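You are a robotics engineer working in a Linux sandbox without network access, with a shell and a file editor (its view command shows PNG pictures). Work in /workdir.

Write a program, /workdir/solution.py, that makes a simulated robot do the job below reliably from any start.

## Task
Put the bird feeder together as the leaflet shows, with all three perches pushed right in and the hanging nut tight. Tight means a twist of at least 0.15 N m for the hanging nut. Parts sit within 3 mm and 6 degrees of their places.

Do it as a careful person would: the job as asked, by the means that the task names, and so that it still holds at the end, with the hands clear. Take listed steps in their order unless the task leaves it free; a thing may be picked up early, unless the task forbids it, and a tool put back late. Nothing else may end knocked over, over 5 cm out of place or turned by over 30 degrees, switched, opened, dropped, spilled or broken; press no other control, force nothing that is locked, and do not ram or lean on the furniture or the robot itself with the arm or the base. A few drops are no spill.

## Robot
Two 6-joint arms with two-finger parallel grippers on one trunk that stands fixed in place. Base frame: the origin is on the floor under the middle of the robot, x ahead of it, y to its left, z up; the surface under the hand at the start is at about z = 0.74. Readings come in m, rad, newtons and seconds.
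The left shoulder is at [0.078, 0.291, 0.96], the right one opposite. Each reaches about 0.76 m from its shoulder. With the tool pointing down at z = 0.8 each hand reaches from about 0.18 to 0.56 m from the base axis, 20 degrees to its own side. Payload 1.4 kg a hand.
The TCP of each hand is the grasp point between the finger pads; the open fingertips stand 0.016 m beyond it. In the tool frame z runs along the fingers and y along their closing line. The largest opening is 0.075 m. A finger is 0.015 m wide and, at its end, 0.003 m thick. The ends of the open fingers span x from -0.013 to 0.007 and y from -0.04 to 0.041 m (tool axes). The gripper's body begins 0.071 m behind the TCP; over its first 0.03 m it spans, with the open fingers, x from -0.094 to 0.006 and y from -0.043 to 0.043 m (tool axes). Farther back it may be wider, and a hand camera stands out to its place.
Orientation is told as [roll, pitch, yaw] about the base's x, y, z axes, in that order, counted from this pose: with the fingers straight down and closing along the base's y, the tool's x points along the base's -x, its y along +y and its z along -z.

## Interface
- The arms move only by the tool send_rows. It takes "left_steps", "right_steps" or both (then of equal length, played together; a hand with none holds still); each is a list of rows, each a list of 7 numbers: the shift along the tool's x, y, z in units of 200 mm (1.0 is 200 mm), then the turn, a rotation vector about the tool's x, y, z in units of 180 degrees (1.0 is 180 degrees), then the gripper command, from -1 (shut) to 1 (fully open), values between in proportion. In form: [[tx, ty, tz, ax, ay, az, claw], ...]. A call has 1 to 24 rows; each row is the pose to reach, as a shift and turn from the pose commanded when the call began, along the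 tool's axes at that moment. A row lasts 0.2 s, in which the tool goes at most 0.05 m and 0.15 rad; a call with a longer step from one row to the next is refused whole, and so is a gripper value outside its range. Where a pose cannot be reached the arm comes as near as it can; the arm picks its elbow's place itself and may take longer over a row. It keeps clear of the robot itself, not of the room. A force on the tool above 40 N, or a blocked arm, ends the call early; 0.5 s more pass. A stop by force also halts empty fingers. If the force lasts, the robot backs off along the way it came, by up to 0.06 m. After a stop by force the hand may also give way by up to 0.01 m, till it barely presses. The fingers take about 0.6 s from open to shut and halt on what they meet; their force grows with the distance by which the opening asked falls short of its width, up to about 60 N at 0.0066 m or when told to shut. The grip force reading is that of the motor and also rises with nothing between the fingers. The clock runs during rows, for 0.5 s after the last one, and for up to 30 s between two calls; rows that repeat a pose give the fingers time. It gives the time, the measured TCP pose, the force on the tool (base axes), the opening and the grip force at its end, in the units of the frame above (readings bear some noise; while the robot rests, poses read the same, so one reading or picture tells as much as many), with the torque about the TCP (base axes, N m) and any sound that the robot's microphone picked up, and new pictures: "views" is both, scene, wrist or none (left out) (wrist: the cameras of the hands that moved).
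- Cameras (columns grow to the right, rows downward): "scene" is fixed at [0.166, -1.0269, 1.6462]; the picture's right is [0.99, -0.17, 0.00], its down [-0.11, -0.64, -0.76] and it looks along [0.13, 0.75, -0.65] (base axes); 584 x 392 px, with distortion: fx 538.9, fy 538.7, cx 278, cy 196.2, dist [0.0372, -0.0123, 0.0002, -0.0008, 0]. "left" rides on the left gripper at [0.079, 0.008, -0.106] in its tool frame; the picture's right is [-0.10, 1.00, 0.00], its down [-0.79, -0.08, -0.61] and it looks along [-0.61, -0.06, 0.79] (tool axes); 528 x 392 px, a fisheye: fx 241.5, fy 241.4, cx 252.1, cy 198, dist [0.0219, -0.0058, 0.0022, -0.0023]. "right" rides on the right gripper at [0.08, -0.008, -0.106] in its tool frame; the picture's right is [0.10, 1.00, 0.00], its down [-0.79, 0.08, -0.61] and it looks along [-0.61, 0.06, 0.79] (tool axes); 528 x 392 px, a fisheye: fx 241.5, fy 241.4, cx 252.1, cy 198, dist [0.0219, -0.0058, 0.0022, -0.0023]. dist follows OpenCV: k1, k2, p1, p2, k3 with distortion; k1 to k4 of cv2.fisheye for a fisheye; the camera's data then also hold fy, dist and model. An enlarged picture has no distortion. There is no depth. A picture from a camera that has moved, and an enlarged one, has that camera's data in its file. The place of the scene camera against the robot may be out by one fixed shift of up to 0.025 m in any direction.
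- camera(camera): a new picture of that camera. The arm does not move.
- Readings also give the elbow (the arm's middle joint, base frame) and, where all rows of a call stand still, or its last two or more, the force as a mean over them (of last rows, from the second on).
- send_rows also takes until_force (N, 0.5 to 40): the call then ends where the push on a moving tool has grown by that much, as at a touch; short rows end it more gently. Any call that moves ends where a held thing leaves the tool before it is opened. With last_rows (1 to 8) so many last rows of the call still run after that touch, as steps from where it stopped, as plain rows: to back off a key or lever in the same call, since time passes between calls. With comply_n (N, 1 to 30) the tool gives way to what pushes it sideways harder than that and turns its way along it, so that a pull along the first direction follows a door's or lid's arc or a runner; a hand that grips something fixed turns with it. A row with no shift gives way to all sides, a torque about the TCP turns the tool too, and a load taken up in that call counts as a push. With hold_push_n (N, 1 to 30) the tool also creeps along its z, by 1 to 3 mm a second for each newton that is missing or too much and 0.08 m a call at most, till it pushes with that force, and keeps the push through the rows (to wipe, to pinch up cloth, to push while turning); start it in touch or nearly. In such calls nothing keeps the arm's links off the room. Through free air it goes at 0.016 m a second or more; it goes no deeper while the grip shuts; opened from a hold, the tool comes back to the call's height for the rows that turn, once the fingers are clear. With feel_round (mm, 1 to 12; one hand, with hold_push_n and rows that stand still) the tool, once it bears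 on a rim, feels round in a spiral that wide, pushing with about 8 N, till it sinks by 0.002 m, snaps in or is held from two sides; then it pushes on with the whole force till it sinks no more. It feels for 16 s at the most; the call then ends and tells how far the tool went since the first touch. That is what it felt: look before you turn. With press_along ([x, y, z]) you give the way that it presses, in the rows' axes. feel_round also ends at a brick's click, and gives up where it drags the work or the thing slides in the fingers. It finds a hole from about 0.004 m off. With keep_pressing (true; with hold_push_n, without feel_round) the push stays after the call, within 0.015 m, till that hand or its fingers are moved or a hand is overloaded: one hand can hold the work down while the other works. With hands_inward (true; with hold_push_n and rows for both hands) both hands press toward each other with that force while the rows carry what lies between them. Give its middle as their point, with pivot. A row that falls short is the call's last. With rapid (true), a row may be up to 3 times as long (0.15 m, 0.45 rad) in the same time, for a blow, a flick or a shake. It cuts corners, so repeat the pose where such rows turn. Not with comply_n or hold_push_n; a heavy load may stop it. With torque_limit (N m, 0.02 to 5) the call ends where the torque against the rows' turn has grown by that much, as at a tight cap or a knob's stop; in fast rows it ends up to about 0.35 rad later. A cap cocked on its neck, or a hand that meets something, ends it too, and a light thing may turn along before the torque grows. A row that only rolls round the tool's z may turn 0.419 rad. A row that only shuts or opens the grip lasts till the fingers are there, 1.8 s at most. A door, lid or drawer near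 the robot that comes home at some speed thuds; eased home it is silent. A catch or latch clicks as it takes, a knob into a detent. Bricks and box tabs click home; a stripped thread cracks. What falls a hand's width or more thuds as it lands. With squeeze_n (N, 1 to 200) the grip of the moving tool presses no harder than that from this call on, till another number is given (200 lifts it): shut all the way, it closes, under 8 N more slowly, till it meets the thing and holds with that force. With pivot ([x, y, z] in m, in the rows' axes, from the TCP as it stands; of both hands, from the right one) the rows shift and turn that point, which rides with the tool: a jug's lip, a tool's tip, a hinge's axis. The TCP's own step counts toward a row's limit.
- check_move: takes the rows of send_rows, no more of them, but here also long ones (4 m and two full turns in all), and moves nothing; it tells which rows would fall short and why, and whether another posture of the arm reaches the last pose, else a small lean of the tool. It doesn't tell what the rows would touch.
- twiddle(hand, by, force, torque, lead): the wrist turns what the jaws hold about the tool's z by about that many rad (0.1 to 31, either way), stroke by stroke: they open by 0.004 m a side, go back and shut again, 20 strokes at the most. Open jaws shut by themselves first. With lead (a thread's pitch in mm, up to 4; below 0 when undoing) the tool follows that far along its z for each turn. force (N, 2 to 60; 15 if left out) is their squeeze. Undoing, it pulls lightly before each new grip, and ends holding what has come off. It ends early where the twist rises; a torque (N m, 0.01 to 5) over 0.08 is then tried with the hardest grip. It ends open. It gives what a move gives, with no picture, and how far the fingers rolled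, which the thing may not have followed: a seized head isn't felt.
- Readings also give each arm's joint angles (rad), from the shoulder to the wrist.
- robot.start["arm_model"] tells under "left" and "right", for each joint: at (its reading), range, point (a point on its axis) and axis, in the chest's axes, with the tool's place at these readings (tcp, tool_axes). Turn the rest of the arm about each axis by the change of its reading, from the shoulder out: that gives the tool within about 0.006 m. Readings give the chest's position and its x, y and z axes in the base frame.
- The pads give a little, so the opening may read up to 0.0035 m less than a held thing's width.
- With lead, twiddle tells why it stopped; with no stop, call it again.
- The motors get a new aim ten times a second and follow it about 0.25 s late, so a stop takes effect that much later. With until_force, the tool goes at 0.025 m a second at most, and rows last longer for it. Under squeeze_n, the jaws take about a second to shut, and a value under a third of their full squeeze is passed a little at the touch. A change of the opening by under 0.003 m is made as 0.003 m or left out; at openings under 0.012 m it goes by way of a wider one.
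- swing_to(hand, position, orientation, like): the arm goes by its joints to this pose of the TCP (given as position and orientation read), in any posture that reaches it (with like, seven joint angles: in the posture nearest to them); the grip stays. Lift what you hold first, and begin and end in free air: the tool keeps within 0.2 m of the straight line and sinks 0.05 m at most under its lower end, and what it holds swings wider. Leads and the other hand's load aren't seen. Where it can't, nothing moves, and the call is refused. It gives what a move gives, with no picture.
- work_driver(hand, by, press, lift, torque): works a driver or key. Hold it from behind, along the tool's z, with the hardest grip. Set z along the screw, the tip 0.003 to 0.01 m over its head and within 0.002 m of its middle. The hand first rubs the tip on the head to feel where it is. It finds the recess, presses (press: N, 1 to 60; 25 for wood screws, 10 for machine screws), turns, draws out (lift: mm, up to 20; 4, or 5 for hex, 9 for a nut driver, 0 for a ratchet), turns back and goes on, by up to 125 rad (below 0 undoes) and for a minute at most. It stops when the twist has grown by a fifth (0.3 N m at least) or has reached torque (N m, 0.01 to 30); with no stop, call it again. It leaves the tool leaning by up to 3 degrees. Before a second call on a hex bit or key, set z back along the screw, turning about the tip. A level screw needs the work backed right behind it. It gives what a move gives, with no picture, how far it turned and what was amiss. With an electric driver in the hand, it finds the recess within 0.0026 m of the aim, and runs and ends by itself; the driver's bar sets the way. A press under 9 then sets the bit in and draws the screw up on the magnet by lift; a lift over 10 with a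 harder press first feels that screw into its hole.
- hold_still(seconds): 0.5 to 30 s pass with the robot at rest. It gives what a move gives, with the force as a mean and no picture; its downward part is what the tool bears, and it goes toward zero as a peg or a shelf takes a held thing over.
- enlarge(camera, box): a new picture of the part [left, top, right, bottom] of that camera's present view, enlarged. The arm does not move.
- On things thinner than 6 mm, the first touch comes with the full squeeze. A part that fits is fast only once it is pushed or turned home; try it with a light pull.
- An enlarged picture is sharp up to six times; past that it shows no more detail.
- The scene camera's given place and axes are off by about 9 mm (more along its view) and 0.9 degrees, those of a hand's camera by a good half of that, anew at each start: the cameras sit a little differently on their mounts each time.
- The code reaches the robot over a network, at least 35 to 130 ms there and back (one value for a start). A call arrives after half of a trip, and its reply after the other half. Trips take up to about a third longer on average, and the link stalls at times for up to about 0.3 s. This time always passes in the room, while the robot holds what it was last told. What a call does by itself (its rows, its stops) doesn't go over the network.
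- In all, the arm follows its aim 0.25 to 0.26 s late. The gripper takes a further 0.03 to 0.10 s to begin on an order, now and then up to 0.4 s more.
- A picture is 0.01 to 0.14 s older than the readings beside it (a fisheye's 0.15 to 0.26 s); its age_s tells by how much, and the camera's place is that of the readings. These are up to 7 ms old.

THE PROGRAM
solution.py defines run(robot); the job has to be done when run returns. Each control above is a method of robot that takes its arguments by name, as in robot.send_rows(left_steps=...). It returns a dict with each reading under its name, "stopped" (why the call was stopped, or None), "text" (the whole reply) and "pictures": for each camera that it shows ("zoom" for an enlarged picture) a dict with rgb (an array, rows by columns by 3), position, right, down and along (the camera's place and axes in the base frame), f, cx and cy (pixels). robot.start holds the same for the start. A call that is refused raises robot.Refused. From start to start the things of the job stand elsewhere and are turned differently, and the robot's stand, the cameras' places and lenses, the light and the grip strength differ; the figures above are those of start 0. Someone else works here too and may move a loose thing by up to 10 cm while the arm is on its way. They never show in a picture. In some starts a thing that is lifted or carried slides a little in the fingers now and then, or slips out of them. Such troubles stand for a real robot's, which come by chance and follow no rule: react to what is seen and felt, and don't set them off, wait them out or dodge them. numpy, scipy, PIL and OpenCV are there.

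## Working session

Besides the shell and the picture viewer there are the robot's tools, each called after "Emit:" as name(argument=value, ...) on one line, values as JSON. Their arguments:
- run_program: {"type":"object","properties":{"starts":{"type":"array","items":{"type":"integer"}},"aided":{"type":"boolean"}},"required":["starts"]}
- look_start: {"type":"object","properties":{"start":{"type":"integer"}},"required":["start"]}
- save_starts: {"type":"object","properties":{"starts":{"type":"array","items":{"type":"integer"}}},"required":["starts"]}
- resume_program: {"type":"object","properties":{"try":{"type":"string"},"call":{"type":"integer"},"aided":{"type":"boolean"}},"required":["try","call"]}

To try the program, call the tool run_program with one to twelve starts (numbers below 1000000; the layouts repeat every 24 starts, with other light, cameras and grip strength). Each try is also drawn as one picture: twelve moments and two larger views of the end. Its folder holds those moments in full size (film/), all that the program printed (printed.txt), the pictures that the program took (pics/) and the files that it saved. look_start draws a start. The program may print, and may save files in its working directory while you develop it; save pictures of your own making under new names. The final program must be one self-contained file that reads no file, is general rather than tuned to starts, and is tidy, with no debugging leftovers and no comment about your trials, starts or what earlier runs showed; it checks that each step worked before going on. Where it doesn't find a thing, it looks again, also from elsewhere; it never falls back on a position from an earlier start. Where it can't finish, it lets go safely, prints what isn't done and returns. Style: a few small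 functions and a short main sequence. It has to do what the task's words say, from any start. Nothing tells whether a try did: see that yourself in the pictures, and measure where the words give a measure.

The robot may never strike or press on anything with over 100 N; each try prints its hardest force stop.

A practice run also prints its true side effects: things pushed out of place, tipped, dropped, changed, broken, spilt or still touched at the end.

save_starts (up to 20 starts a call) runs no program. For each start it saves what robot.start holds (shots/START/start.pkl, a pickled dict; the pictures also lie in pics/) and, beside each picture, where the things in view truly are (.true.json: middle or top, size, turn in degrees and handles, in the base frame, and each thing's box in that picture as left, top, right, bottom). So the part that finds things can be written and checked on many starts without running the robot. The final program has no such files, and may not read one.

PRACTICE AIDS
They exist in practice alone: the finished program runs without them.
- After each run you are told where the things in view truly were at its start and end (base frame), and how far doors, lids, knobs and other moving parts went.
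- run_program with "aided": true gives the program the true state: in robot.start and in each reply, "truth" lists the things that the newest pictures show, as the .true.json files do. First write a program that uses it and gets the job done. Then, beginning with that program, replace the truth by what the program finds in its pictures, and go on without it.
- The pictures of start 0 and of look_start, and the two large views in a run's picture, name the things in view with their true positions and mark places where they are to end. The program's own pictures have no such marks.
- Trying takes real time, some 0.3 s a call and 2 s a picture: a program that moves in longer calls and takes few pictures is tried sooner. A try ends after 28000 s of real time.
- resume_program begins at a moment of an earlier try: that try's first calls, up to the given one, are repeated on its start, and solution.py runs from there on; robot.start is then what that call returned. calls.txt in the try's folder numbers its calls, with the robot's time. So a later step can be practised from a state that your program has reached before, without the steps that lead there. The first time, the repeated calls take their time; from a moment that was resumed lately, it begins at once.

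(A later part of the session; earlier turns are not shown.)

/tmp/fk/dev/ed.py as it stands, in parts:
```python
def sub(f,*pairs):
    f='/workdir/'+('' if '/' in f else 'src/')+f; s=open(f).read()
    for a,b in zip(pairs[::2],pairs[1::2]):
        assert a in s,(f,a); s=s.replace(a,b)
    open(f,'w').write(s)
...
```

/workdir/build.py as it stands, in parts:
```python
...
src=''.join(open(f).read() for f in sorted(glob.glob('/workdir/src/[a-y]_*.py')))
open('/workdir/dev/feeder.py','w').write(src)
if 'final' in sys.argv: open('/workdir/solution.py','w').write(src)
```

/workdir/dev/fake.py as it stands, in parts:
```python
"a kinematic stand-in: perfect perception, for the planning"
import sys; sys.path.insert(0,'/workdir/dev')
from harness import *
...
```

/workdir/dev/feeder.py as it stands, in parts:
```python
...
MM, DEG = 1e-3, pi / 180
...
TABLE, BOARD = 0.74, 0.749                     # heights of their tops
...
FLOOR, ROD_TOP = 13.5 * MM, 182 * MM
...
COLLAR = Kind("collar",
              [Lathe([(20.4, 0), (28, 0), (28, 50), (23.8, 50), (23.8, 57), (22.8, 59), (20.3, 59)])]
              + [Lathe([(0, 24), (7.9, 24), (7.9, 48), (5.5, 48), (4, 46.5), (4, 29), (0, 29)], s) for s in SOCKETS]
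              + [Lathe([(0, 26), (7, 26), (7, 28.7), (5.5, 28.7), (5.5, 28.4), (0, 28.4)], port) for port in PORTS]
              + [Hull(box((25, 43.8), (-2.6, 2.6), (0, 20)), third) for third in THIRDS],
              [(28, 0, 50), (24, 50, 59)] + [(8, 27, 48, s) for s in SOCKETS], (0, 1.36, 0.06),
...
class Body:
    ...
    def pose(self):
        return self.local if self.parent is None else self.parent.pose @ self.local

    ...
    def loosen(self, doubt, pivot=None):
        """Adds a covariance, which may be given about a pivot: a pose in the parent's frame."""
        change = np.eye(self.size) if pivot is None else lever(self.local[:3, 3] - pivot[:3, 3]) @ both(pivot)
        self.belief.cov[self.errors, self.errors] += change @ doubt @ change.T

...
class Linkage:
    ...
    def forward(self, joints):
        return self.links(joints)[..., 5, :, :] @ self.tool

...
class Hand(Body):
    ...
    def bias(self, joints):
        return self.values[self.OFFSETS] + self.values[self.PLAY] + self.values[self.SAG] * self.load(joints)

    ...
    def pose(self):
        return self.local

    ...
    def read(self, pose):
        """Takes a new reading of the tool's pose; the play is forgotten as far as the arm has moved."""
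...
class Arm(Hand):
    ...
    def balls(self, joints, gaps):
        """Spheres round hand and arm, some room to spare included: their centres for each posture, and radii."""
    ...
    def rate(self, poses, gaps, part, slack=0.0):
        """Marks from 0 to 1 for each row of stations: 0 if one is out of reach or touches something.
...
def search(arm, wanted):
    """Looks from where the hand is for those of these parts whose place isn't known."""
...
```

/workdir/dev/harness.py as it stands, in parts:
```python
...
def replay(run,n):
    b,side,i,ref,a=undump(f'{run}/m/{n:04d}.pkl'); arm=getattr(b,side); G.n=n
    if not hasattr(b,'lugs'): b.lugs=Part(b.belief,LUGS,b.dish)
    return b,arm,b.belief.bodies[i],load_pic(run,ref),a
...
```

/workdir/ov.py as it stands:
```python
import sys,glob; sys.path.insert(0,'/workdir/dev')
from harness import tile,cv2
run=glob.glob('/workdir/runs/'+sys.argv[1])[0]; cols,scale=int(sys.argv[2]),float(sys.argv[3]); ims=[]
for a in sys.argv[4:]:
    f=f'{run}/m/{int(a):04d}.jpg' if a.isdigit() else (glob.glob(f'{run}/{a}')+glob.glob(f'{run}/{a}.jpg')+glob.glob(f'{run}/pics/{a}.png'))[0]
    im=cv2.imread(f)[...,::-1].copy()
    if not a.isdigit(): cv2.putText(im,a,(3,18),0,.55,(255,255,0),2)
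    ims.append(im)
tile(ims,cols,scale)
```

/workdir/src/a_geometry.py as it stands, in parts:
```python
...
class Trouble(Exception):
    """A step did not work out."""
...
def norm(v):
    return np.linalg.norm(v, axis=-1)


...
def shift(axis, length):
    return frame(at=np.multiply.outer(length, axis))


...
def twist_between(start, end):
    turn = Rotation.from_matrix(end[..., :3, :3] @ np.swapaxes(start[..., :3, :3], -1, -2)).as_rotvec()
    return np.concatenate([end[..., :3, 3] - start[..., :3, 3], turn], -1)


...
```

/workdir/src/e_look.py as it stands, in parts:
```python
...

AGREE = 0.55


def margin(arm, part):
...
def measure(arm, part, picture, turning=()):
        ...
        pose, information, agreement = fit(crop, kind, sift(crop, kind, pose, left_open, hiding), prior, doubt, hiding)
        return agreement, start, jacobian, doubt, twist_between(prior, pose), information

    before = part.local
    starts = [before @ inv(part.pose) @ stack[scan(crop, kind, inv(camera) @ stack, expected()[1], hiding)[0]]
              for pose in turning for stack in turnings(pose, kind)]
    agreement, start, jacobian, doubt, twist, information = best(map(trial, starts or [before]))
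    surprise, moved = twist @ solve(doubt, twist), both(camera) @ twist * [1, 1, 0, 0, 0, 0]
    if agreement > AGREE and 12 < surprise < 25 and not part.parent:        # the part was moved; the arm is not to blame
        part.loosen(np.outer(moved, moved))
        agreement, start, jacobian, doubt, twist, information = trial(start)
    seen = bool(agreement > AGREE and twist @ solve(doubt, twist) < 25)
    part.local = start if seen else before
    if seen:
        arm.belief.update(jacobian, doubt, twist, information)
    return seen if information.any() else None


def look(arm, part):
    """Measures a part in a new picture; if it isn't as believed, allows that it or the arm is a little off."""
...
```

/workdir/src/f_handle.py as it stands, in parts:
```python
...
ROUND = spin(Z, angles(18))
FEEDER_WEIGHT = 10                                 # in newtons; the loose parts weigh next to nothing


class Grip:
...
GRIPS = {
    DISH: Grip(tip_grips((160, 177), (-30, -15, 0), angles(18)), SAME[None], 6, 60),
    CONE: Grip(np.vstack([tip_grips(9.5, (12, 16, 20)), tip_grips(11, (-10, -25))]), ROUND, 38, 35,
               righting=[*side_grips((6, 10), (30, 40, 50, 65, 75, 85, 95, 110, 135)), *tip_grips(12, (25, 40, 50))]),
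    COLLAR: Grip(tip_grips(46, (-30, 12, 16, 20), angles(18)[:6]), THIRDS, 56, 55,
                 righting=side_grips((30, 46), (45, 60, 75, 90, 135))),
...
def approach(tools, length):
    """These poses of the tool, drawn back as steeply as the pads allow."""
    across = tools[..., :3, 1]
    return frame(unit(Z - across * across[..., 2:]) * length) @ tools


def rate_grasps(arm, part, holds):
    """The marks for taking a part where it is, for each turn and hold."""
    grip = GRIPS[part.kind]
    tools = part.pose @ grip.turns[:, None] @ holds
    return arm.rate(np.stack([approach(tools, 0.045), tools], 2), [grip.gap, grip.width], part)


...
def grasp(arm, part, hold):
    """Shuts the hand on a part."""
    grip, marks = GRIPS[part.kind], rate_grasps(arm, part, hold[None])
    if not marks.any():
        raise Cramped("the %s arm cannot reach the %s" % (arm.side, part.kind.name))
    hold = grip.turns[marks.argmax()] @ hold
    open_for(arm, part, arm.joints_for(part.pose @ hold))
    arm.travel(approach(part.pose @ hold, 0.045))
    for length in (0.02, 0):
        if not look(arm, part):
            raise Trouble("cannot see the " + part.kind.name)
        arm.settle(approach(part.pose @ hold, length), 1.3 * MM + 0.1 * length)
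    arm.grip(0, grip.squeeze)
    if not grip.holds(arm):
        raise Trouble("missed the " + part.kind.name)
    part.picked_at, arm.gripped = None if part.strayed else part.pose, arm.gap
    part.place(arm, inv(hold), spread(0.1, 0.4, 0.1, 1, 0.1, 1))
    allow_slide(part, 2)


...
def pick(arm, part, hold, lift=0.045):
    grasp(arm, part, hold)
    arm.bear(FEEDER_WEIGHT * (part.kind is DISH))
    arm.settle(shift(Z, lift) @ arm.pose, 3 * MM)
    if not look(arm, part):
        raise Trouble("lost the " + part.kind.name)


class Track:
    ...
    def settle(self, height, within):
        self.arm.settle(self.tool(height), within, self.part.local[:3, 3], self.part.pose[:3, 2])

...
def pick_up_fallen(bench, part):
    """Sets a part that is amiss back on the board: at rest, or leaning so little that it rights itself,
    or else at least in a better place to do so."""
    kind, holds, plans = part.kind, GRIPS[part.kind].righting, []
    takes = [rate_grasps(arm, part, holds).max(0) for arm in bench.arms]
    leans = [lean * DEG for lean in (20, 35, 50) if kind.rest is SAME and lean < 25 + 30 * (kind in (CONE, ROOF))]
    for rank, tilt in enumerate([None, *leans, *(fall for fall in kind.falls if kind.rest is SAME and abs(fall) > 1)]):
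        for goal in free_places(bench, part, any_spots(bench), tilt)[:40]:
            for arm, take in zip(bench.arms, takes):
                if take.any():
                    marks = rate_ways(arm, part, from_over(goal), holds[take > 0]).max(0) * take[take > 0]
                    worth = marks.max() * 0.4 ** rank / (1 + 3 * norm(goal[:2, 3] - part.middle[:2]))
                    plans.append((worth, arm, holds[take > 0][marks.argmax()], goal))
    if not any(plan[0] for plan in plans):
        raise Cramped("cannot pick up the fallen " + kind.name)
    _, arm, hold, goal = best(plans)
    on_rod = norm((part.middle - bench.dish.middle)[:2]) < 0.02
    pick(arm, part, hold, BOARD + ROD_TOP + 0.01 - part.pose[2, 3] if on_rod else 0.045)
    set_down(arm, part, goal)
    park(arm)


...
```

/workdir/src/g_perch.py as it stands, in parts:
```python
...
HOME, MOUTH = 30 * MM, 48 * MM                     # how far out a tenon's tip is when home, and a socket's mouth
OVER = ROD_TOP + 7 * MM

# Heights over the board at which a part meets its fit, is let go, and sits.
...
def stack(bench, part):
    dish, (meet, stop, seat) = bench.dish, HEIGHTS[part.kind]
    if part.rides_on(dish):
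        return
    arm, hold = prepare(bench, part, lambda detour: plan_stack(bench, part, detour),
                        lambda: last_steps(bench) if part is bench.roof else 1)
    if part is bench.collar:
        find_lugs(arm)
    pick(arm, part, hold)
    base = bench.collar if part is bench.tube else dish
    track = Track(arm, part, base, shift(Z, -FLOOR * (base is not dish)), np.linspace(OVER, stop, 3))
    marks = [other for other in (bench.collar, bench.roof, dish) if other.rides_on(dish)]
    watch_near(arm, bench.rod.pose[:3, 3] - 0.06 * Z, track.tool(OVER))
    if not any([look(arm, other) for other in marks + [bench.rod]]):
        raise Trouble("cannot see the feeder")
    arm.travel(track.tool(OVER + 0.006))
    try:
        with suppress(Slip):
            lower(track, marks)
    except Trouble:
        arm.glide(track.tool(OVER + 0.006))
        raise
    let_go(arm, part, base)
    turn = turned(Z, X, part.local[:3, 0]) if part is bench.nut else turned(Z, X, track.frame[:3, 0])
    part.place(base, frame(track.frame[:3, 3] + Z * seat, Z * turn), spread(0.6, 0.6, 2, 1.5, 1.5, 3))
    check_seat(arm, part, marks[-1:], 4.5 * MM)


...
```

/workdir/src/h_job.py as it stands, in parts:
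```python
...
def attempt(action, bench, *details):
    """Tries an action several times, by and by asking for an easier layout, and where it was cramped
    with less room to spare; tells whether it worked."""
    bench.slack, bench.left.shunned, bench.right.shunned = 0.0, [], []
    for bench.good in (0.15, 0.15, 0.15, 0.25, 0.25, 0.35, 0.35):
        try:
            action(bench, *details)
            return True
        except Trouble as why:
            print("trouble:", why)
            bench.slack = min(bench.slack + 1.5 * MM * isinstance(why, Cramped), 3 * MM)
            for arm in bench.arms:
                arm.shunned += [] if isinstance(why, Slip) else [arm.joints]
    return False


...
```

```bash
cd /workdir; python3 ov.py '082_start106' 4 0.7 143 154 156 161 185 186 191 206
```

```text
(no output)
```

View /workdir/pics/m.png

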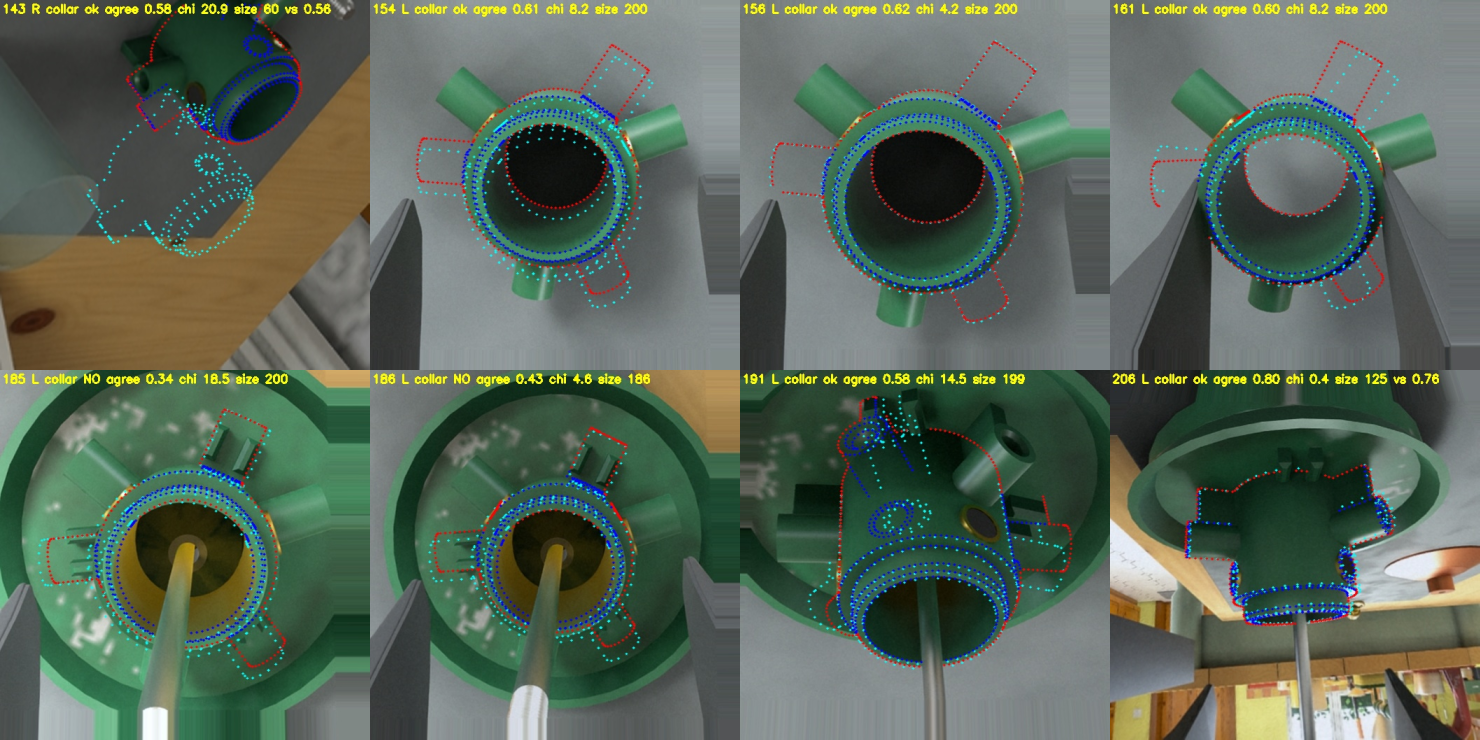

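```bash
cd /workdir; awk '$1>=116 && $1<=127' runs/082_start96/log.txt | cut -c1-260 | tail -12; echo; awk '$1>=82 && $1<=100' runs/082_start105/log.txt | cut -c1-200 | grep -v 'perch\|nut' | head -24;  echo; awk '$1>=716 && $1<=730' runs/082_start105/log.txt | cut -c1-200 | head -16; echo; awk '$1>=92 && $1<=110' runs/082_start118/log.txt | cut -c1-200 | grep -v 'perch\|nut'| head -20; for s in 114 102 111; do grep 'plan\|sink failed\|probe\|wiggle\|sink from' runs/082_start$s/log.txt | awk '{$2="";print}' | cut -c1-70 | grep -B3 -A3 'probe' | grep -v 'sink failed' | head -40; done
```

```text
 117  229.8 see R cone ok agree 0.92 chi 8.4 size 49 [-0.5 -4.5 -2.8 -0.5  0.1 -1.8] 0.3s
 118  229.8 see L tube ok agree 0.89 chi 0.4 size 80 [ 0.4 -0.  -0.5 -0.1 -0.   0. ] 0.3s
 119  229.8 see R perch ok agree 0.95 chi 1.5 size 120 [ 0.5 -1.  -1.5 -0.  -0.4 -0.4] 0.2s
 120  229.8 see R perch ok agree 0.95 chi 3.8 size 135 [-3.2 -0.6 -0.5 -0.3  1.1 -0.9] 0.2s
 121  229.8 see R perch ok agree 0.94 chi 1.0 size 128 [-0.1 -0.5 -0.6 -0.2  0.7 -0.5] 0.2s
 122  229.8 see R nut ok agree 0.95 chi 3.8 size 76 [ 2.5 -1.8 -3.2 -0.1 -0.2  1.9] 0.7s
 122  229.8 > sweep []
 122  229.8 > grasp right cone
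 125  269.2 see R cone ok agree 0.80 chi 8.9 size 186 [-0.   3.   2.4  0.6  0.1  2.5] 1.3s
 126  270.6   reply send_rows None ["right hand out of reach, approached as far as the arm can: row 2 (row 2: the arm would meet the robot's body; short by 0.009 m and 0.017 rad)"]
 126  270.6 !! trouble: the right arm did not get there
 126  270.6    at [('attempt', 2029), ('do_step', 2020), ('stack', 1887), ('prepare', 1713), ('arrange', 1676), ('pick', 1540), ('grasp', 1524), ('settle', 878), ('follow', 837), ('<genexpr>', 837), ('send', 808)]

  83  118.2 > sweep []
  83  118.2 > plan cone left 0.38 1s
  83  118.2 > grasp left cone
  86  165.9 see L cone NO agree 0.02 chi 2.6 size 178 [-2.  -0.2 -0.2  0.   0.2 -0. ] 0.6s
  87  165.9 see L cone NO agree 0.04 chi 9.9 size 97 [-39.5   5.6  -0.3   0.2   0.6   0.1] 1.1s
  87  165.9 !! trouble: cannot see the cone
  87  165.9    at [('attempt', 2029), ('do_step', 2020), ('stack', 1891), ('pick', 1540), ('grasp', 1523)]
  89  170.3 see L dish ok agree 0.85 chi 1.3 size 179 [ 0.   1.3 -1.2  0.2  0.   0. ] 2.8s
  90  170.3 see R roof ok agree 0.67 chi 4.7 size 170 [ 1.   1.1 -1.3 -0.1 -0.   0.1] 0.8s
  91  170.3 see L collar ok agree 0.92 chi 0.5 size 181 [-0.4  0.1 -0.2  0.   0.   0.1] 3.2s
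  92  170.3 see L cone NO agree 0.01 chi 0.0 size 64 [-0. -0. -0.  0. -0.  0.] 0.4s
  93  170.3 see L cone NO agree 0.15 chi 9.2 size 65 [-40.3  -7.4   0.9  -0.2   1.   -0.3] 1.2s
  94  170.3 see L tube ok agree 0.87 chi 0.2 size 80 [ 0.1 -0.1 -0.4 -0.   0.   0. ] 0.4s
  98  170.3 > sweep ['cone']
 100  178.8 > try_place left cone [0.32 0.16]

 717 1273.5 see R dish ok agree 0.69 chi 15.4 size 200 vs 0.67 [-3.3 -5.6 -2.2 -0.5  0.2  0.6] 0.8s
 717 1273.5 > sweep []
 717 1273.5 > push_home 
 720 1281.4 see L dish NO agree 0.50 chi 3.9 size 183 [-0.2  1.7  0.7 -0.2  0.1  0. ] 0.4s
 721 1281.4 see L dish NO agree 0.44 chi 0.4 size 175 [-0.7  2.7  1.  -0.2  0.2 -0.4] 0.4s
 722 1281.4 see L perch NO agree 0.43 chi 0.6 size 168 [ 0.6  1.1  1.3  0.  -0.  -0.2] 0.2s
 723 1281.4 see L perch NO agree 0.31 chi 10.8 size 134 [ 8.2  1.  11.8  1.3 -1.3 14.2] 0.2s
 723 1281.4 !! trouble: cannot see the feeder
 723 1281.4    at [('attempt', 2029), ('do_step', 2020), ('fit_perch', 1823), ('push_home', 1855)]
 725 1286.8 see R dish ok agree 0.74 chi 0.8 size 200 [ 0.3  0.8 -0.8 -0.1  0.   0. ] 0.4s
 725 1286.8 > sweep []
 725 1286.8 > push_home 
 729 1296.8 see R dish ok agree 0.84 chi 12.5 size 200 vs 0.83 [ 0.5  4.7  0.5  0.3  0.1 -0. ] 0.8s
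 730 1296.8 see R perch ok agree 0.98 chi 9.0 size 175 [ 0.4  1.4  0.1  0.5 -0.3 -1.9] 0.2s

  93  196.2 see L cone ok agree 0.81 chi 0.1 size 197 [-0.1  0.   0.2  0.1  0.1 -0. ] 0.7s
  95  199.2 > let_go 
  99  206.4 see L cone ok agree 0.96 chi 0.8 size 102 [-0.1  1.6  1.1 -0.   0.2  0. ] 0.6s
 100  210.3 > plan cone left 0.37 1s
 100  210.3 > grasp left cone
 103  216.1 see L cone NO agree 0.02 chi 1.8 size 181 [ 1.7  1.1  0.3  0.  -0.  -0. ] 1.1s
 104  216.1 see L cone NO agree 0.10 chi 9.7 size 99 [-38.8   6.2  -0.2   0.1   0.5   0.1] 1.9s
 104  216.1 !! trouble: cannot see the cone
 104  216.1    at [('attempt', 2029), ('do_step', 2020), ('stack', 1891), ('pick', 1540), ('grasp', 1523)]
 106  221.1 see R dish ok agree 0.81 chi 0.7 size 200 [ 0.3  0.8 -0.8 -0.  -0.   0. ] 2.4s
 107  221.1 see R roof ok agree 0.95 chi 1.8 size 190 [ 0.7  0.3 -0.7  0.   0.1  0.1] 0.8s
 108  221.1 see L collar ok agree 0.92 chi 3.8 size 118 [-0.7  1.4 -2.4  0.3  0.3  0. ] 3.5s
 109  221.1 see L cone NO agree 0.15 chi 1.1 size 66 [-1.6 -0.1  0.3 -0.   0.   0. ] 0.4s
 110  221.1 see L cone NO agree 0.24 chi 11.6 size 66 [-39.8 -22.    1.4  -0.4   0.9  -0.1] 1.0s
153  wiggle
155  sink from [ 0.1 -1.7 22.6 -1.1 0.2 -0.2] doubt 0.86
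157  probe
161  sink from [-1.9 0.6 33.6 -0.1 -0.6 2. ] doubt 0.94
167  sink from [ 0.5 -0.2 27.7 -0.1 0. -3.3] doubt 1.00
--
178  sink from [ 0.3 0.2 28.9 -0.1 0.3 -5. ] doubt 1.04
181  probe False [0. 0. 0.]
193  sink from [ 0. 0.5 28.4 0. 0.3 -0.7] doubt 0.46
209  > plan perch right 0.47 3s
236  sink from [-0.8 0.3 51.6 -0.1 -0.2 -0.2] doubt 0.66
--
238  wiggle
240  sink from [ 2. 4.2 45. 0.2 0.2 1.1] doubt 0.82
241  probe
244  sink from [-4. -0.4 50.6 -0.1 0.1 0. ] doubt 0.95
251  sink from [-3.7 -2.8 51.1 0.2 0.6 -0.8] doubt 1.01
--
269  sink from [ 0.4 3.3 50.2 -0.1 0.2 -0.1] doubt 1.13
279  sink from [ 1.7 0.3 53.3 -0.3 -0.7 -0.2] doubt 1.15
282  probe True [ 1.9 -0. 0. ]
298  > plan perch right 0.44 1s
325  sink from [-0.8 1.1 51.8 -0.2 0.9 0.3] doubt 0.64
366  > plan perch right 0.48 114s
--
445  wiggle
447  sink from [-2.6 2.2 71.8 0.7 0.7 0. ] doubt 0.79
448  probe
456  sink from [-2.1 -1.9 76.6 0.2 -0.1 -0.1] doubt 0.97
458  probe True [-1.9 -1.9 0. ]
469  > plan roof left 0.75 1s
499  sink from [ -0.3 0.2 169.7 0.1 0.6 -0. ] doubt 0.63
503  sink from [ 0.8 -0.4 148.3 -0.1 -0.1 -0.2] doubt 0.81
171  wiggle
173  sink from [-2.2 0.6 22.1 0.8 0.1 -0.5] doubt 0.85
174  probe
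179  sink from [ 0.6 -0.3 29.8 -0.2 1. 2. ] doubt 0.95
186  sink from [ 0.8 0.3 28.4 0.3 -0.1 -2.7] doubt 1.04
--
197  sink from [-0.4 -0. 29.7 0. 0.1 -4.8] doubt 1.08
200  probe False [-0. -0. 0.]
215  sink from [ 0.5 0.5 29.5 0.2 -0. 0.1] doubt 0.54
232  > plan perch left 0.35 2s
264  sink from [-1.3 0.2 50.3 -0.1 -0. 0.4] doubt 0.80
282  wiggle
284  sink from [ 4.2 0.9 45.1 -0. 0.3 -0.5] doubt 0.84
285  probe
289  sink from [-3.4 -2.1 49.9 -0.1 -0.2 0.2] doubt 0.88
295  sink from [ 0.4 -2.4 52.1 0.2 0.2 0.1] doubt 0.90
--
302  sink from [-3.4 0.8 52.5 0.1 -0. 0.4] doubt 0.91
307  sink from [ 1.8 -1.1 50.5 -0.4 0.2 -0.3] doubt 0.92
310  probe True [ 1.9 -1.4 0. ]
350  > plan perch right 0.12 168s
376  sink from [-0.6 0.6 50.6 -0.5 0.8 0.2] doubt 0.99
```

```bash
cd /workdir; awk '$1>=136 && $1<=196' runs/082_start114/log.txt | cut -c1-150 | grep -v 'sink want' | head -50; awk '$1>=222 && $1<=242' runs/082_start114/log.txt | cut -c1-150 | head -30;  awk '$1>=250 && $1<=312' runs/082_start111/log.txt | cut -c1-150 | grep -v 'sink want' | head -30
```

```text
 138  245.2 see L dish ok agree 0.93 chi 6.0 size 200 [-0.9  0.8  1.9 -0.1  0.2  0.1] 3.0s
 139  245.2 see L rod ok agree 0.96 chi 2.0 size 157 [ 0.3  0.2 -0.2 -0.2  0.2  0. ] 0.9s
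 142  253.9 see L collar ok agree 0.83 chi 0.0 size 200 [-0.   0.  -0.1  0.   0.   0.1] 3.0s
 143  258.8 > enter 
 147  261.8 see L collar ok agree 0.84 chi 0.1 size 199 [-0.1  0.  -0.1  0.   0.1 -0.1] 1.3s
 148  261.8 see L dish ok agree 0.91 chi 3.0 size 200 [ 0.8 -1.   1.3 -0.  -0.2 -0.1] 1.2s
 152  267.7    sink from [ 0.1 -0.3 30.   0.1  0.   0.2] doubt 0.52
 153  268.7    sink failed
 153  268.7    wiggle
 155  276.5    sink from [ 0.1 -1.7 22.6 -1.1  0.2 -0.2] doubt 0.86
 157  278.6    sink failed
 157  278.6    probe
 161  283.2    sink from [-1.9  0.6 33.6 -0.1 -0.6  2. ] doubt 0.94
 164  286.8    sink failed
 167  290.4    sink from [ 0.5 -0.2 27.7 -0.1  0.  -3.3] doubt 1.00
 169  293.0    sink failed
 173  297.8    sink from [-0.3  0.2 29.1 -0.1 -0.   5. ] doubt 1.04
 175  299.8    sink failed
 178  304.2    sink from [ 0.3  0.2 28.9 -0.1  0.3 -5. ] doubt 1.04
 181  307.3    sink failed
 181  307.3    probe False [0. 0. 0.]
 186  311.9 see L collar ok agree 0.82 chi 0.1 size 200 [ 0.1  0.2  0.2  0.2 -0.1 -0. ] 3.3s
 187  311.9 see L dish ok agree 0.92 chi 4.5 size 200 [-0.7 -2.3  0.9 -0.  -0.1 -0.2] 1.5s
 188  315.5 > watch_across 
 190  320.6 see R dish ok agree 0.65 chi 7.0 size 200 [ 0.8  0.8 -2.4  0.   0.2  0.2] 1.7s
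 191  320.6 see R collar ok agree 0.83 chi 0.7 size 200 [-0.1  0.9 -0.2  0.   0.1 -0. ] 1.6s
 193  324.0    sink from [ 0.   0.5 28.4  0.   0.3 -0.7] doubt 0.46
 195  326.0 > let_go 
 222  360.6 see R perch ok agree 0.87 chi 1.6 size 200 [ 0.2 -0.2  1.9  0.   0.7 -0.3] 0.8s
 224  363.8 see R collar ok agree 0.83 chi 2.1 size 199 [-0.1 -0.5 -1.3 -0.1  0.4  0. ] 2.2s
 225  363.8 see R dish ok agree 0.84 chi 0.2 size 101 [ 0.3  0.  -0.  -0.  -0.1  0. ] 1.7s
 227  369.1 > enter 
 230  371.1 see R perch ok agree 0.95 chi 0.1 size 200 [-0.1  0.   0.2 -0.  -0.   0.1] 1.5s
 231  371.1 see R collar ok agree 0.65 chi 5.4 size 200 [ 1.7 -1.1  1.  -0.  -0.1 -0.1] 2.1s
 232  371.1 see R dish ok agree 0.81 chi 0.2 size 200 [ 0.3 -0.  -0.   0.  -0.  -0. ] 1.5s
 236  377.2    sink from [-0.8  0.3 51.6 -0.1 -0.2 -0.2] doubt 0.66
 237  378.2    sink want 45.6 [ 0.  -1.6 47.7 -0.1 -0.4  0.9] [-1.3, -0.8, -0.3]
 238  379.2    sink want 39.6 [ 0.  -2.  46.1 -0.4 -1.1  1. ] [-3.0, -1.1, 0.1]
 238  379.2    sink failed
 238  379.2    wiggle
 240  387.0    sink from [ 2.   4.2 45.   0.2  0.2  1.1] doubt 0.82
 241  388.0    sink want 39.0 [-0.   0.1 44.6 -0.4 -1.3  0.5] [-2.4, -0.9, -0.5]
 241  388.0    sink failed
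 241  388.0    probe
 251  464.0 see R perch NO agree 0.98 chi 26.5 size 199 [-0.6  5.   0.2  0.6  0.4  0.7] 0.6s
 252  464.0 see R perch ok agree 0.97 chi 0.2 size 114 vs 0.54 [-0.6  5.   0.1  0.   0.2  0.7] 1.9s
 254  466.8 see R perch ok agree 0.98 chi 0.8 size 200 [-0.   0.7  0.  -0.3  0.4  0.1] 0.8s
 258  472.7    grip r 0.0105 [-0.5, -0.1, -0.8]
 260  474.4 see R perch ok agree 0.92 chi 0.5 size 188 [-0.4  0.1  1.1 -0.   0.3 -0.1] 0.7s
 262  479.4 see R collar ok agree 0.78 chi 10.7 size 200 [-3.8  1.7 -1.7 -0.   0.1  0.6] 0.8s
 263  479.4 see R dish ok agree 0.73 chi 1.3 size 192 [-0.3  0.8 -0.3  0.1 -0.1 -0. ] 0.7s
 265  484.8 > enter 
 268  486.7 see R perch ok agree 0.97 chi 0.1 size 200 [ 0.1 -0.2  0.2 -0.1  0.   0. ] 0.6s
 269  486.7 see R collar NO agree 0.00 chi 0.3 size 200 [-0.1  0.3  0.4  0.1 -0.   0. ] 0.4s
 270  486.7 see R dish NO agree 0.00 chi 0.0 size 199 [ 0.1  0.1  0.2  0.  -0.  -0. ] 0.3s
 271  490.7 > watch_across 
 273  494.2 see L collar ok agree 0.71 chi 4.4 size 199 [-0.  -2.1  0.  -0.2  0.1 -0.3] 0.8s
 274  494.2 see L dish ok agree 0.85 chi 1.1 size 200 [-0.2 -0.  -0.2  0.   0.1  0. ] 0.5s
 275  494.2 see L perch ok agree 0.89 chi 4.5 size 171 [ 0.7 -1.8 -0.4 -0.4  0.3  0.7] 0.6s
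 280  501.1    sink from [-1.5 -0.7 50.7  0.2 -0.  -0.3] doubt 0.77
 282  503.7    sink failed
 282  503.7    wiggle
 284  511.5    sink from [ 4.2  0.9 45.1 -0.   0.3 -0.5] doubt 0.84
 285  513.1    sink failed
 285  513.1    probe
 289  517.7    sink from [-3.4 -2.1 49.9 -0.1 -0.2  0.2] doubt 0.88
 291  520.3    sink failed
 295  524.8    sink from [ 0.4 -2.4 52.1  0.2  0.2  0.1] doubt 0.90
 297  528.0    sink failed
 302  533.5    sink from [-3.4  0.8 52.5  0.1 -0.   0.4] doubt 0.91
 304  535.5    sink failed
 307  539.1    sink from [ 1.8 -1.1 50.5 -0.4  0.2 -0.3] doubt 0.92
 310  543.2    probe True [ 1.9 -1.4  0. ]
 312  545.6 > let_go 
```

```bash
cd /workdir; cat > /tmp/st.py <<'E'
import re,glob,collections,sys
S=collections.defaultdict(list)
for f in sorted(sum([glob.glob('/workdir/runs/%s*/log.txt'%p) for p in sys.argv[1:]],[])):
    L=open(f).read().split('\n'); kind=None
    for i,l in enumerate(L):
        m=re.search(r'> plan (\w+)',l)
        if m: kind=m[1]
        if '> enter' in l:
            two=False; res=None; stage=0
            for x in L[i+1:]:
                if 'watch_across' in x and stage==0: two=True
                if 'sink from' in x and stage==0: stage=1; d=float(x.split()[-1])
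                if '   wiggle' in x: stage=max(stage,2)
                if x.endswith('   probe'): stage=max(stage,3)
                if 'probe False' in x: stage+=1
                if 'let_go' in x or '!!' in x: break
            if stage: S[kind,two].append(stage)
for k in sorted(S): print(k,len(S[k]),sorted(collections.Counter(S[k]).items()))
E
python3 /tmp/st.py 076 077 078 081 082
```

```text
('collar', False) 24 [(1, 20), (2, 2), (4, 2)]
('collar', True) 1 [(1, 1)]
('cone', False) 24 [(1, 24)]
('nut', False) 6 [(1, 5), (4, 1)]
('nut', True) 16 [(1, 11), (2, 4), (3, 1)]
('perch', False) 23 [(1, 20), (2, 2), (3, 1)]
('perch', True) 45 [(1, 31), (2, 9), (3, 4), (4, 1)]
('roof', False) 10 [(1, 10)]
('roof', True) 12 [(1, 12)]
('tube', True) 22 [(1, 20), (2, 1), (3, 1)]
```

```bash
cd /workdir; cat > /tmp/t4.py <<'E'
import sys,re; sys.path.insert(0,'/workdir/dev')
from harness import *
b,arm,part,pic,a=replay('runs/082_start96',125)
print(arm.joints, arm.pose[:3,3], arm.pose[:3,2], arm.pose[:3,0], arm.values[:3], arm.bias(arm.joints)/DEG)
c,r=arm.balls(arm.joints[None],[arm.gap]); c=c[0]
d=norm(c-np.clip(c,*b.PLATFORM))-r; dp=norm(c-np.clip(c,*b.POST))-r
for k in np.argsort(d)[:5]: print(k,c[k].round(3).tolist(),r[k],d[k].round(4))
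print(dp.min())
print(arm.linkage.forward(arm.joints)[:3,3])
E
python3 /tmp/t4.py; grep -h "meet the robot" runs/0[6-8]*/log.txt | grep -v "row 1 (row 1" | cut -c1-220 | head
```

```text
[ 0.89  0.18  2.34  0.48  1.51 -0.44] [ 0.23 -0.11  0.81] [ 0.03  0.16 -0.99] [-0.2  -0.97 -0.17] [0.01 0.   0.  ] [-0.48  0.07  0.3  -0.36 -1.32 -1.64]
22 [0.184, -0.098, 0.871] 0.015 0.0029
18 [0.188, -0.098, 0.85] 0.012 0.0075
21 [0.189, -0.074, 0.873] 0.015 0.0081
17 [0.194, -0.067, 0.856] 0.012 0.014
16 [0.191, -0.099, 0.834] 0.009000000000000001 0.0143
0.15414771366047436
[ 0.23 -0.11  0.81]
 126  270.6   reply send_rows None ["right hand out of reach, approached as far as the arm can: row 2 (row 2: the arm would meet the robot's body; short by 0.009 m and 0.017 rad)"]
```

```bash
cd /workdir; for f in runs/07[5-8]*/log.txt runs/08*/log.txt; do grep -A4 '> grasp .* collar' $f | grep 'see . collar' | awk '{printf "%s ",$8}'; echo -n '| '; done | fold -w 200; echo; for f in runs/08*/log.txt; do awk '/> grasp .* collar/{exit} /see . collar/{printf "%s ",$8}' $f; echo -n '| '; done | fold -w 200
```

```text
0.92 0.93 0.94 | 0.94 0.93 0.93 | 0.92 0.91 0.88 | 0.90 0.88 0.86 | 0.92 0.91 0.93 | 0.93 0.93 0.92 0.91 0.92 0.89 | 0.94 0.92 0.93 | 0.87 0.89 0.85 | | 0.85 0.88 0.86 | 0.92 0.90 0.91 0.90 0.91 | 0.9
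2 0.92 0.93 | | 0.92 0.94 0.91 | 0.90 0.90 0.89 | 0.91 0.92 0.90 | 0.94 0.94 0.92 | 0.92 0.92 0.88 | 0.08 0.12 0.61 0.62 0.60 0.50 0.80 0.84 0.94 0.93 0.93 | 0.94 0.94 0.91 | 0.89 0.86 0.85 | 0.94 0.9
5 0.92 | 0.92 0.87 0.89 | 0.93 0.93 0.90 | 0.95 0.94 0.91 | 0.94 0.95 0.93 | 0.88 0.88 0.90 | 
0.60 0.50 0.52 0.63 | 0.92 0.91 0.91 | 0.90 0.89 0.89 | 0.90 0.90 0.89 | 0.93 0.93 0.91 0.92 0.92 0.92 0.93 0.93 | 0.87 0.87 0.00 | 0.90 0.90 0.90 | 0.87 0.88 0.88 | 0.91 0.89 0.18 0.88 0.90 0.90 | 0.
88 0.87 0.92 0.93 | 0.89 0.90 0.91 | 0.90 0.90 0.93 | 0.92 0.92 0.93 | 0.89 0.88 0.87 | 0.89 0.88 0.89 | 0.92 0.92 0.92 0.91 | 0.88 0.89 0.90 0.89 | 0.92 0.92 0.10 0.19 0.10 0.86 | 0.88 0.89 0.88 | 
```

```bash
cd /workdir; python3 - <<'E'
import sys; sys.path.insert(0,'dev')
from ed import *
sub('e_look.py','''AGREE = 0.55

''','''def least_agreement(part):
    """The share of its edges that a picture has to bear out; the collar's round body alone agrees at any turn."""
    return 0.72 if part.kind is COLLAR and not part.parent and not part.strayed else 0.55

''','''    if agreement > AGREE and 12 < surprise < 25 and not part.parent:        # the part was moved; the arm is not to blame
        part.loosen(np.outer(moved, moved))
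''','''    if agreement > least_agreement(part) and 12 < surprise < 25 and not part.parent:
        part.loosen(np.outer(moved, moved))        # the part was moved; the arm is not to blame
''','bool(agreement > AGREE and','bool(agreement > least_agreement(part) and')
sub('f_handle.py','''def rate_grasps(arm, part, holds):
    """The marks for taking a part where it is, for each turn and hold."""
    grip = GRIPS[part.kind]
    tools = part.pose @ grip.turns[:, None] @ holds
    return arm.rate(np.stack([approach(tools, 0.045), tools], 2), [grip.gap, grip.width], part)
''','''def to_lift(bench, part, least=0.045):
    """How far a part has to be lifted, to be off the rod if it is on it."""
    on_rod = part is not bench.dish and norm((part.middle - bench.dish.middle)[:2]) < 0.02
    return max(least, (BOARD + OVER - part.pose[2, 3]) * on_rod)


def rate_grasps(arm, part, holds):
    """The marks for taking a part where it is, for each turn and hold."""
    grip = GRIPS[part.kind]
    tools = part.pose @ grip.turns[:, None] @ holds
    lifts = np.linspace(to_lift(arm.bench, part), 0, int(to_lift(arm.bench, part) / 0.06) + 2)
    return arm.rate(np.stack([approach(tools, lift) for lift in lifts], 2), [grip.gap, grip.width], part)
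''','''    hold = grip.turns[marks.argmax()] @ hold
    open_for''','''    hold, planned = grip.turns[marks.argmax()] @ hold, part.pose
    open_for''','''        if not look(arm, part):
            raise Trouble("cannot see the " + part.kind.name)
        arm.settle(approach''','''        if not look(arm, part) or abs(twist_between(planned, part.pose)[5]) > 20 * DEG:
            raise Trouble("the %s is not as it was" % part.kind.name)
        arm.settle(approach''','''    arm.settle(shift(Z, lift) @ arm.pose, 3 * MM)
''','''    arm.settle(shift(Z, to_lift(arm.bench, part, lift)) @ arm.pose, 3 * MM)
''','''    on_rod = norm((part.middle - bench.dish.middle)[:2]) < 0.02
    pick(arm, part, hold, BOARD + ROD_TOP + 0.01 - part.pose[2, 3] if on_rod else 0.045)
''','''    pick(arm, part, hold)
''','''FEEDER_WEIGHT = 10                                 # in newtons; the loose parts weigh next to nothing
''','''FEEDER_WEIGHT = 10                                 # in newtons; the loose parts weigh next to nothing
OVER = ROD_TOP + 8 * MM                            # the height over the board at which a part clears the rod
''')
sub('g_perch.py','OVER = ROD_TOP + 7 * MM\n','')
sub('h_job.py','(0.15, 0.15, 0.15, 0.25, 0.25, 0.35, 0.35)','[0.15] * 4 + [0.25] * 3 + [0.35] * 3')
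E
grep -n AGREE src/*.py dev/full.py dev/harness.py; sed -i 's/OVER = ROD_TOP + 8 \* MM /OVER = ROD_TOP + 7 * MM /' src/f_handle.py; python3 build.py; sed -n 1,16p src/e_look.py; awk '$1>=212 && $1<=228' runs/082_start106/calls.txt; awk '$1>=120 && $1<=128' runs/082_start96/calls.txt
```

```text
# ---------------------------------------------------------------- finding the parts

def least_agreement(part):
    """The share of its edges that a picture has to bear out; the collar's round body alone agrees at any turn."""
    return 0.72 if part.kind is COLLAR and not part.parent and not part.strayed else 0.55


def margin(arm, part):
    """How far from its believed place a part may show to this camera."""
    jacobian = part.seen_from(arm.camera)[:3]
    return 0.006 + 2.5 * np.sqrt(np.linalg.eigvalsh(jacobian @ arm.belief.cov @ jacobian.T).max())


def photograph(arm, part=None):
212 378.3 s send_rows
213 380.7 s send_rows
214 380.8 s enlarge
215 391.3 s enlarge
216 401.7 s enlarge
217 408.6 s enlarge
218 417.7 s send_rows
219 422.3 s send_rows
220 422.4 s enlarge
221 424.9 s send_rows
222 425.9 s send_rows
223 427.5 s send_rows
224 428.9 s send_rows
225 430.8 s send_rows
226 433.4 s send_rows
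227 433.5 s enlarge
228 439.1 s send_rows
120 233.0 s enlarge
121 233.3 s enlarge
122 233.6 s enlarge
123 265.2 s send_rows
124 269.2 s send_rows
125 269.3 s enlarge
126 270.6 s send_rows
127 272.2 s send_rows
128 274.1 s send_rows
```

```bash
cd /workdir; sed -i 's/(BOARD + OVER - part.pose\[2, 3\]) \* on_rod/(BOARD + OVER + 0.004 - part.pose[2, 3]) * on_rod/' src/f_handle.py; python3 build.py; cat build.py; cat > dev/lint.py <<'E'
import ast,re,collections,sys
src=open('/workdir/dev/feeder.py').read(); T=ast.parse(src)
for i,l in enumerate(src.split('\n'),1):
    if len(l)>120: print('long',i,len(l),l.strip()[:60])
    if l!=l.rstrip(): print('trail',i)
words=collections.Counter(re.findall(r'[A-Za-z_]\w*',re.sub(r'""".*?"""|#.*','',src,flags=re.S) if 0 else re.sub(r'#.*','',re.sub(r'""".*?"""','',src,flags=re.S))))
print('once',[w for w,c in words.items() if c==1 and re.search(r'(def |class |^|, |self\.)'+w+r'\b(\(| =|,|:)',src,flags=re.M) and not re.search(r'(np|cv2|dice|Rotation|linalg)\.'+w,src)])
for f in ast.walk(T):
    if isinstance(f,ast.FunctionDef):
        st={n.id for n in ast.walk(f) if isinstance(n,ast.Name) and isinstance(n.ctx,ast.Store)}|{a.arg for a in f.args.args}
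        ld={n.id for n in ast.walk(f) if isinstance(n,ast.Name) and isinstance(n.ctx,ast.Load)}
        if st-ld-{'_','self'}: print('unused',f.name,st-ld-{'_','self'})
        if f.end_lineno-f.lineno>26: print('big',f.name,f.end_lineno-f.lineno)
import builtins
top={n.id for n in ast.walk(T) if isinstance(n,ast.Name) and isinstance(n.ctx,ast.Store)}|{n.name for n in ast.walk(T) if isinstance(n,(ast.FunctionDef,ast.ClassDef))}|{a.arg for a in ast.walk(T) if isinstance(a,ast.arg)}|{(a.asname or a.name) for a in ast.walk(T) if isinstance(a,ast.alias)}|set(dir(builtins))|{'why'}
print('undefined',{n.id for n in ast.walk(T) if isinstance(n,ast.Name)}-top)
print(len(src.split('\n')),'lines')
E
python3 dev/lint.py
```

```text
import sys,glob
src=''.join(open(f).read() for f in sorted(glob.glob('/workdir/src/[a-y]_*.py')))
open('/workdir/dev/feeder.py','w').write(src)
if 'final' in sys.argv: open('/workdir/solution.py','w').write(src)
long 246 121 [Lathe([(0, 0), (65.5, 0), (68.4, 24.2), (72.8, 24.2), (72.8
long 742 121 """For each place of the grid, how much it looks like this p
long 749 125 plain = np.where(colour[..., 0] == 9, 0.5, np.where(mottled,
long 820 122 return np.max([norm(steps[:, :3]) / 0.04, norm(steps[:, 3:])
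long 926 125 return np.nan_to_num(np.minimum(np.minimum(joints - low, hig
long 1179 126 seen = measure(arm, part, photograph(arm, part) or picture, 
long 1208 122 """Tells whether a part shows near this place: at rest on th
long 1683 125 spots = bench.dice.normal(spot_of(chosen[2], part.kind), [0.
long 1694 124 return part.strayed and not part.parent and (abs(tilt) > 10 
long 1799 127 askew = off[2, 2] < np.cos(9 * DEG) or part.kind is COLLAR a
long 1851 121 marks = [arm.rate(array([beyond(perch, 0.02), beyond(perch, 
long 1983 125 nut.place(dish, frame(Z * height, Z * (turned(Z, X, first[:3
long 2001 126 set_down(arm, part, free_places(bench, part, any_spots(bench
once ['run']
unused scan {'score'}
big measure 32
unused stack {'meet'}
big tighten 45
unused edges {'eye'}
big route 42
undefined set()
2064 lines
```

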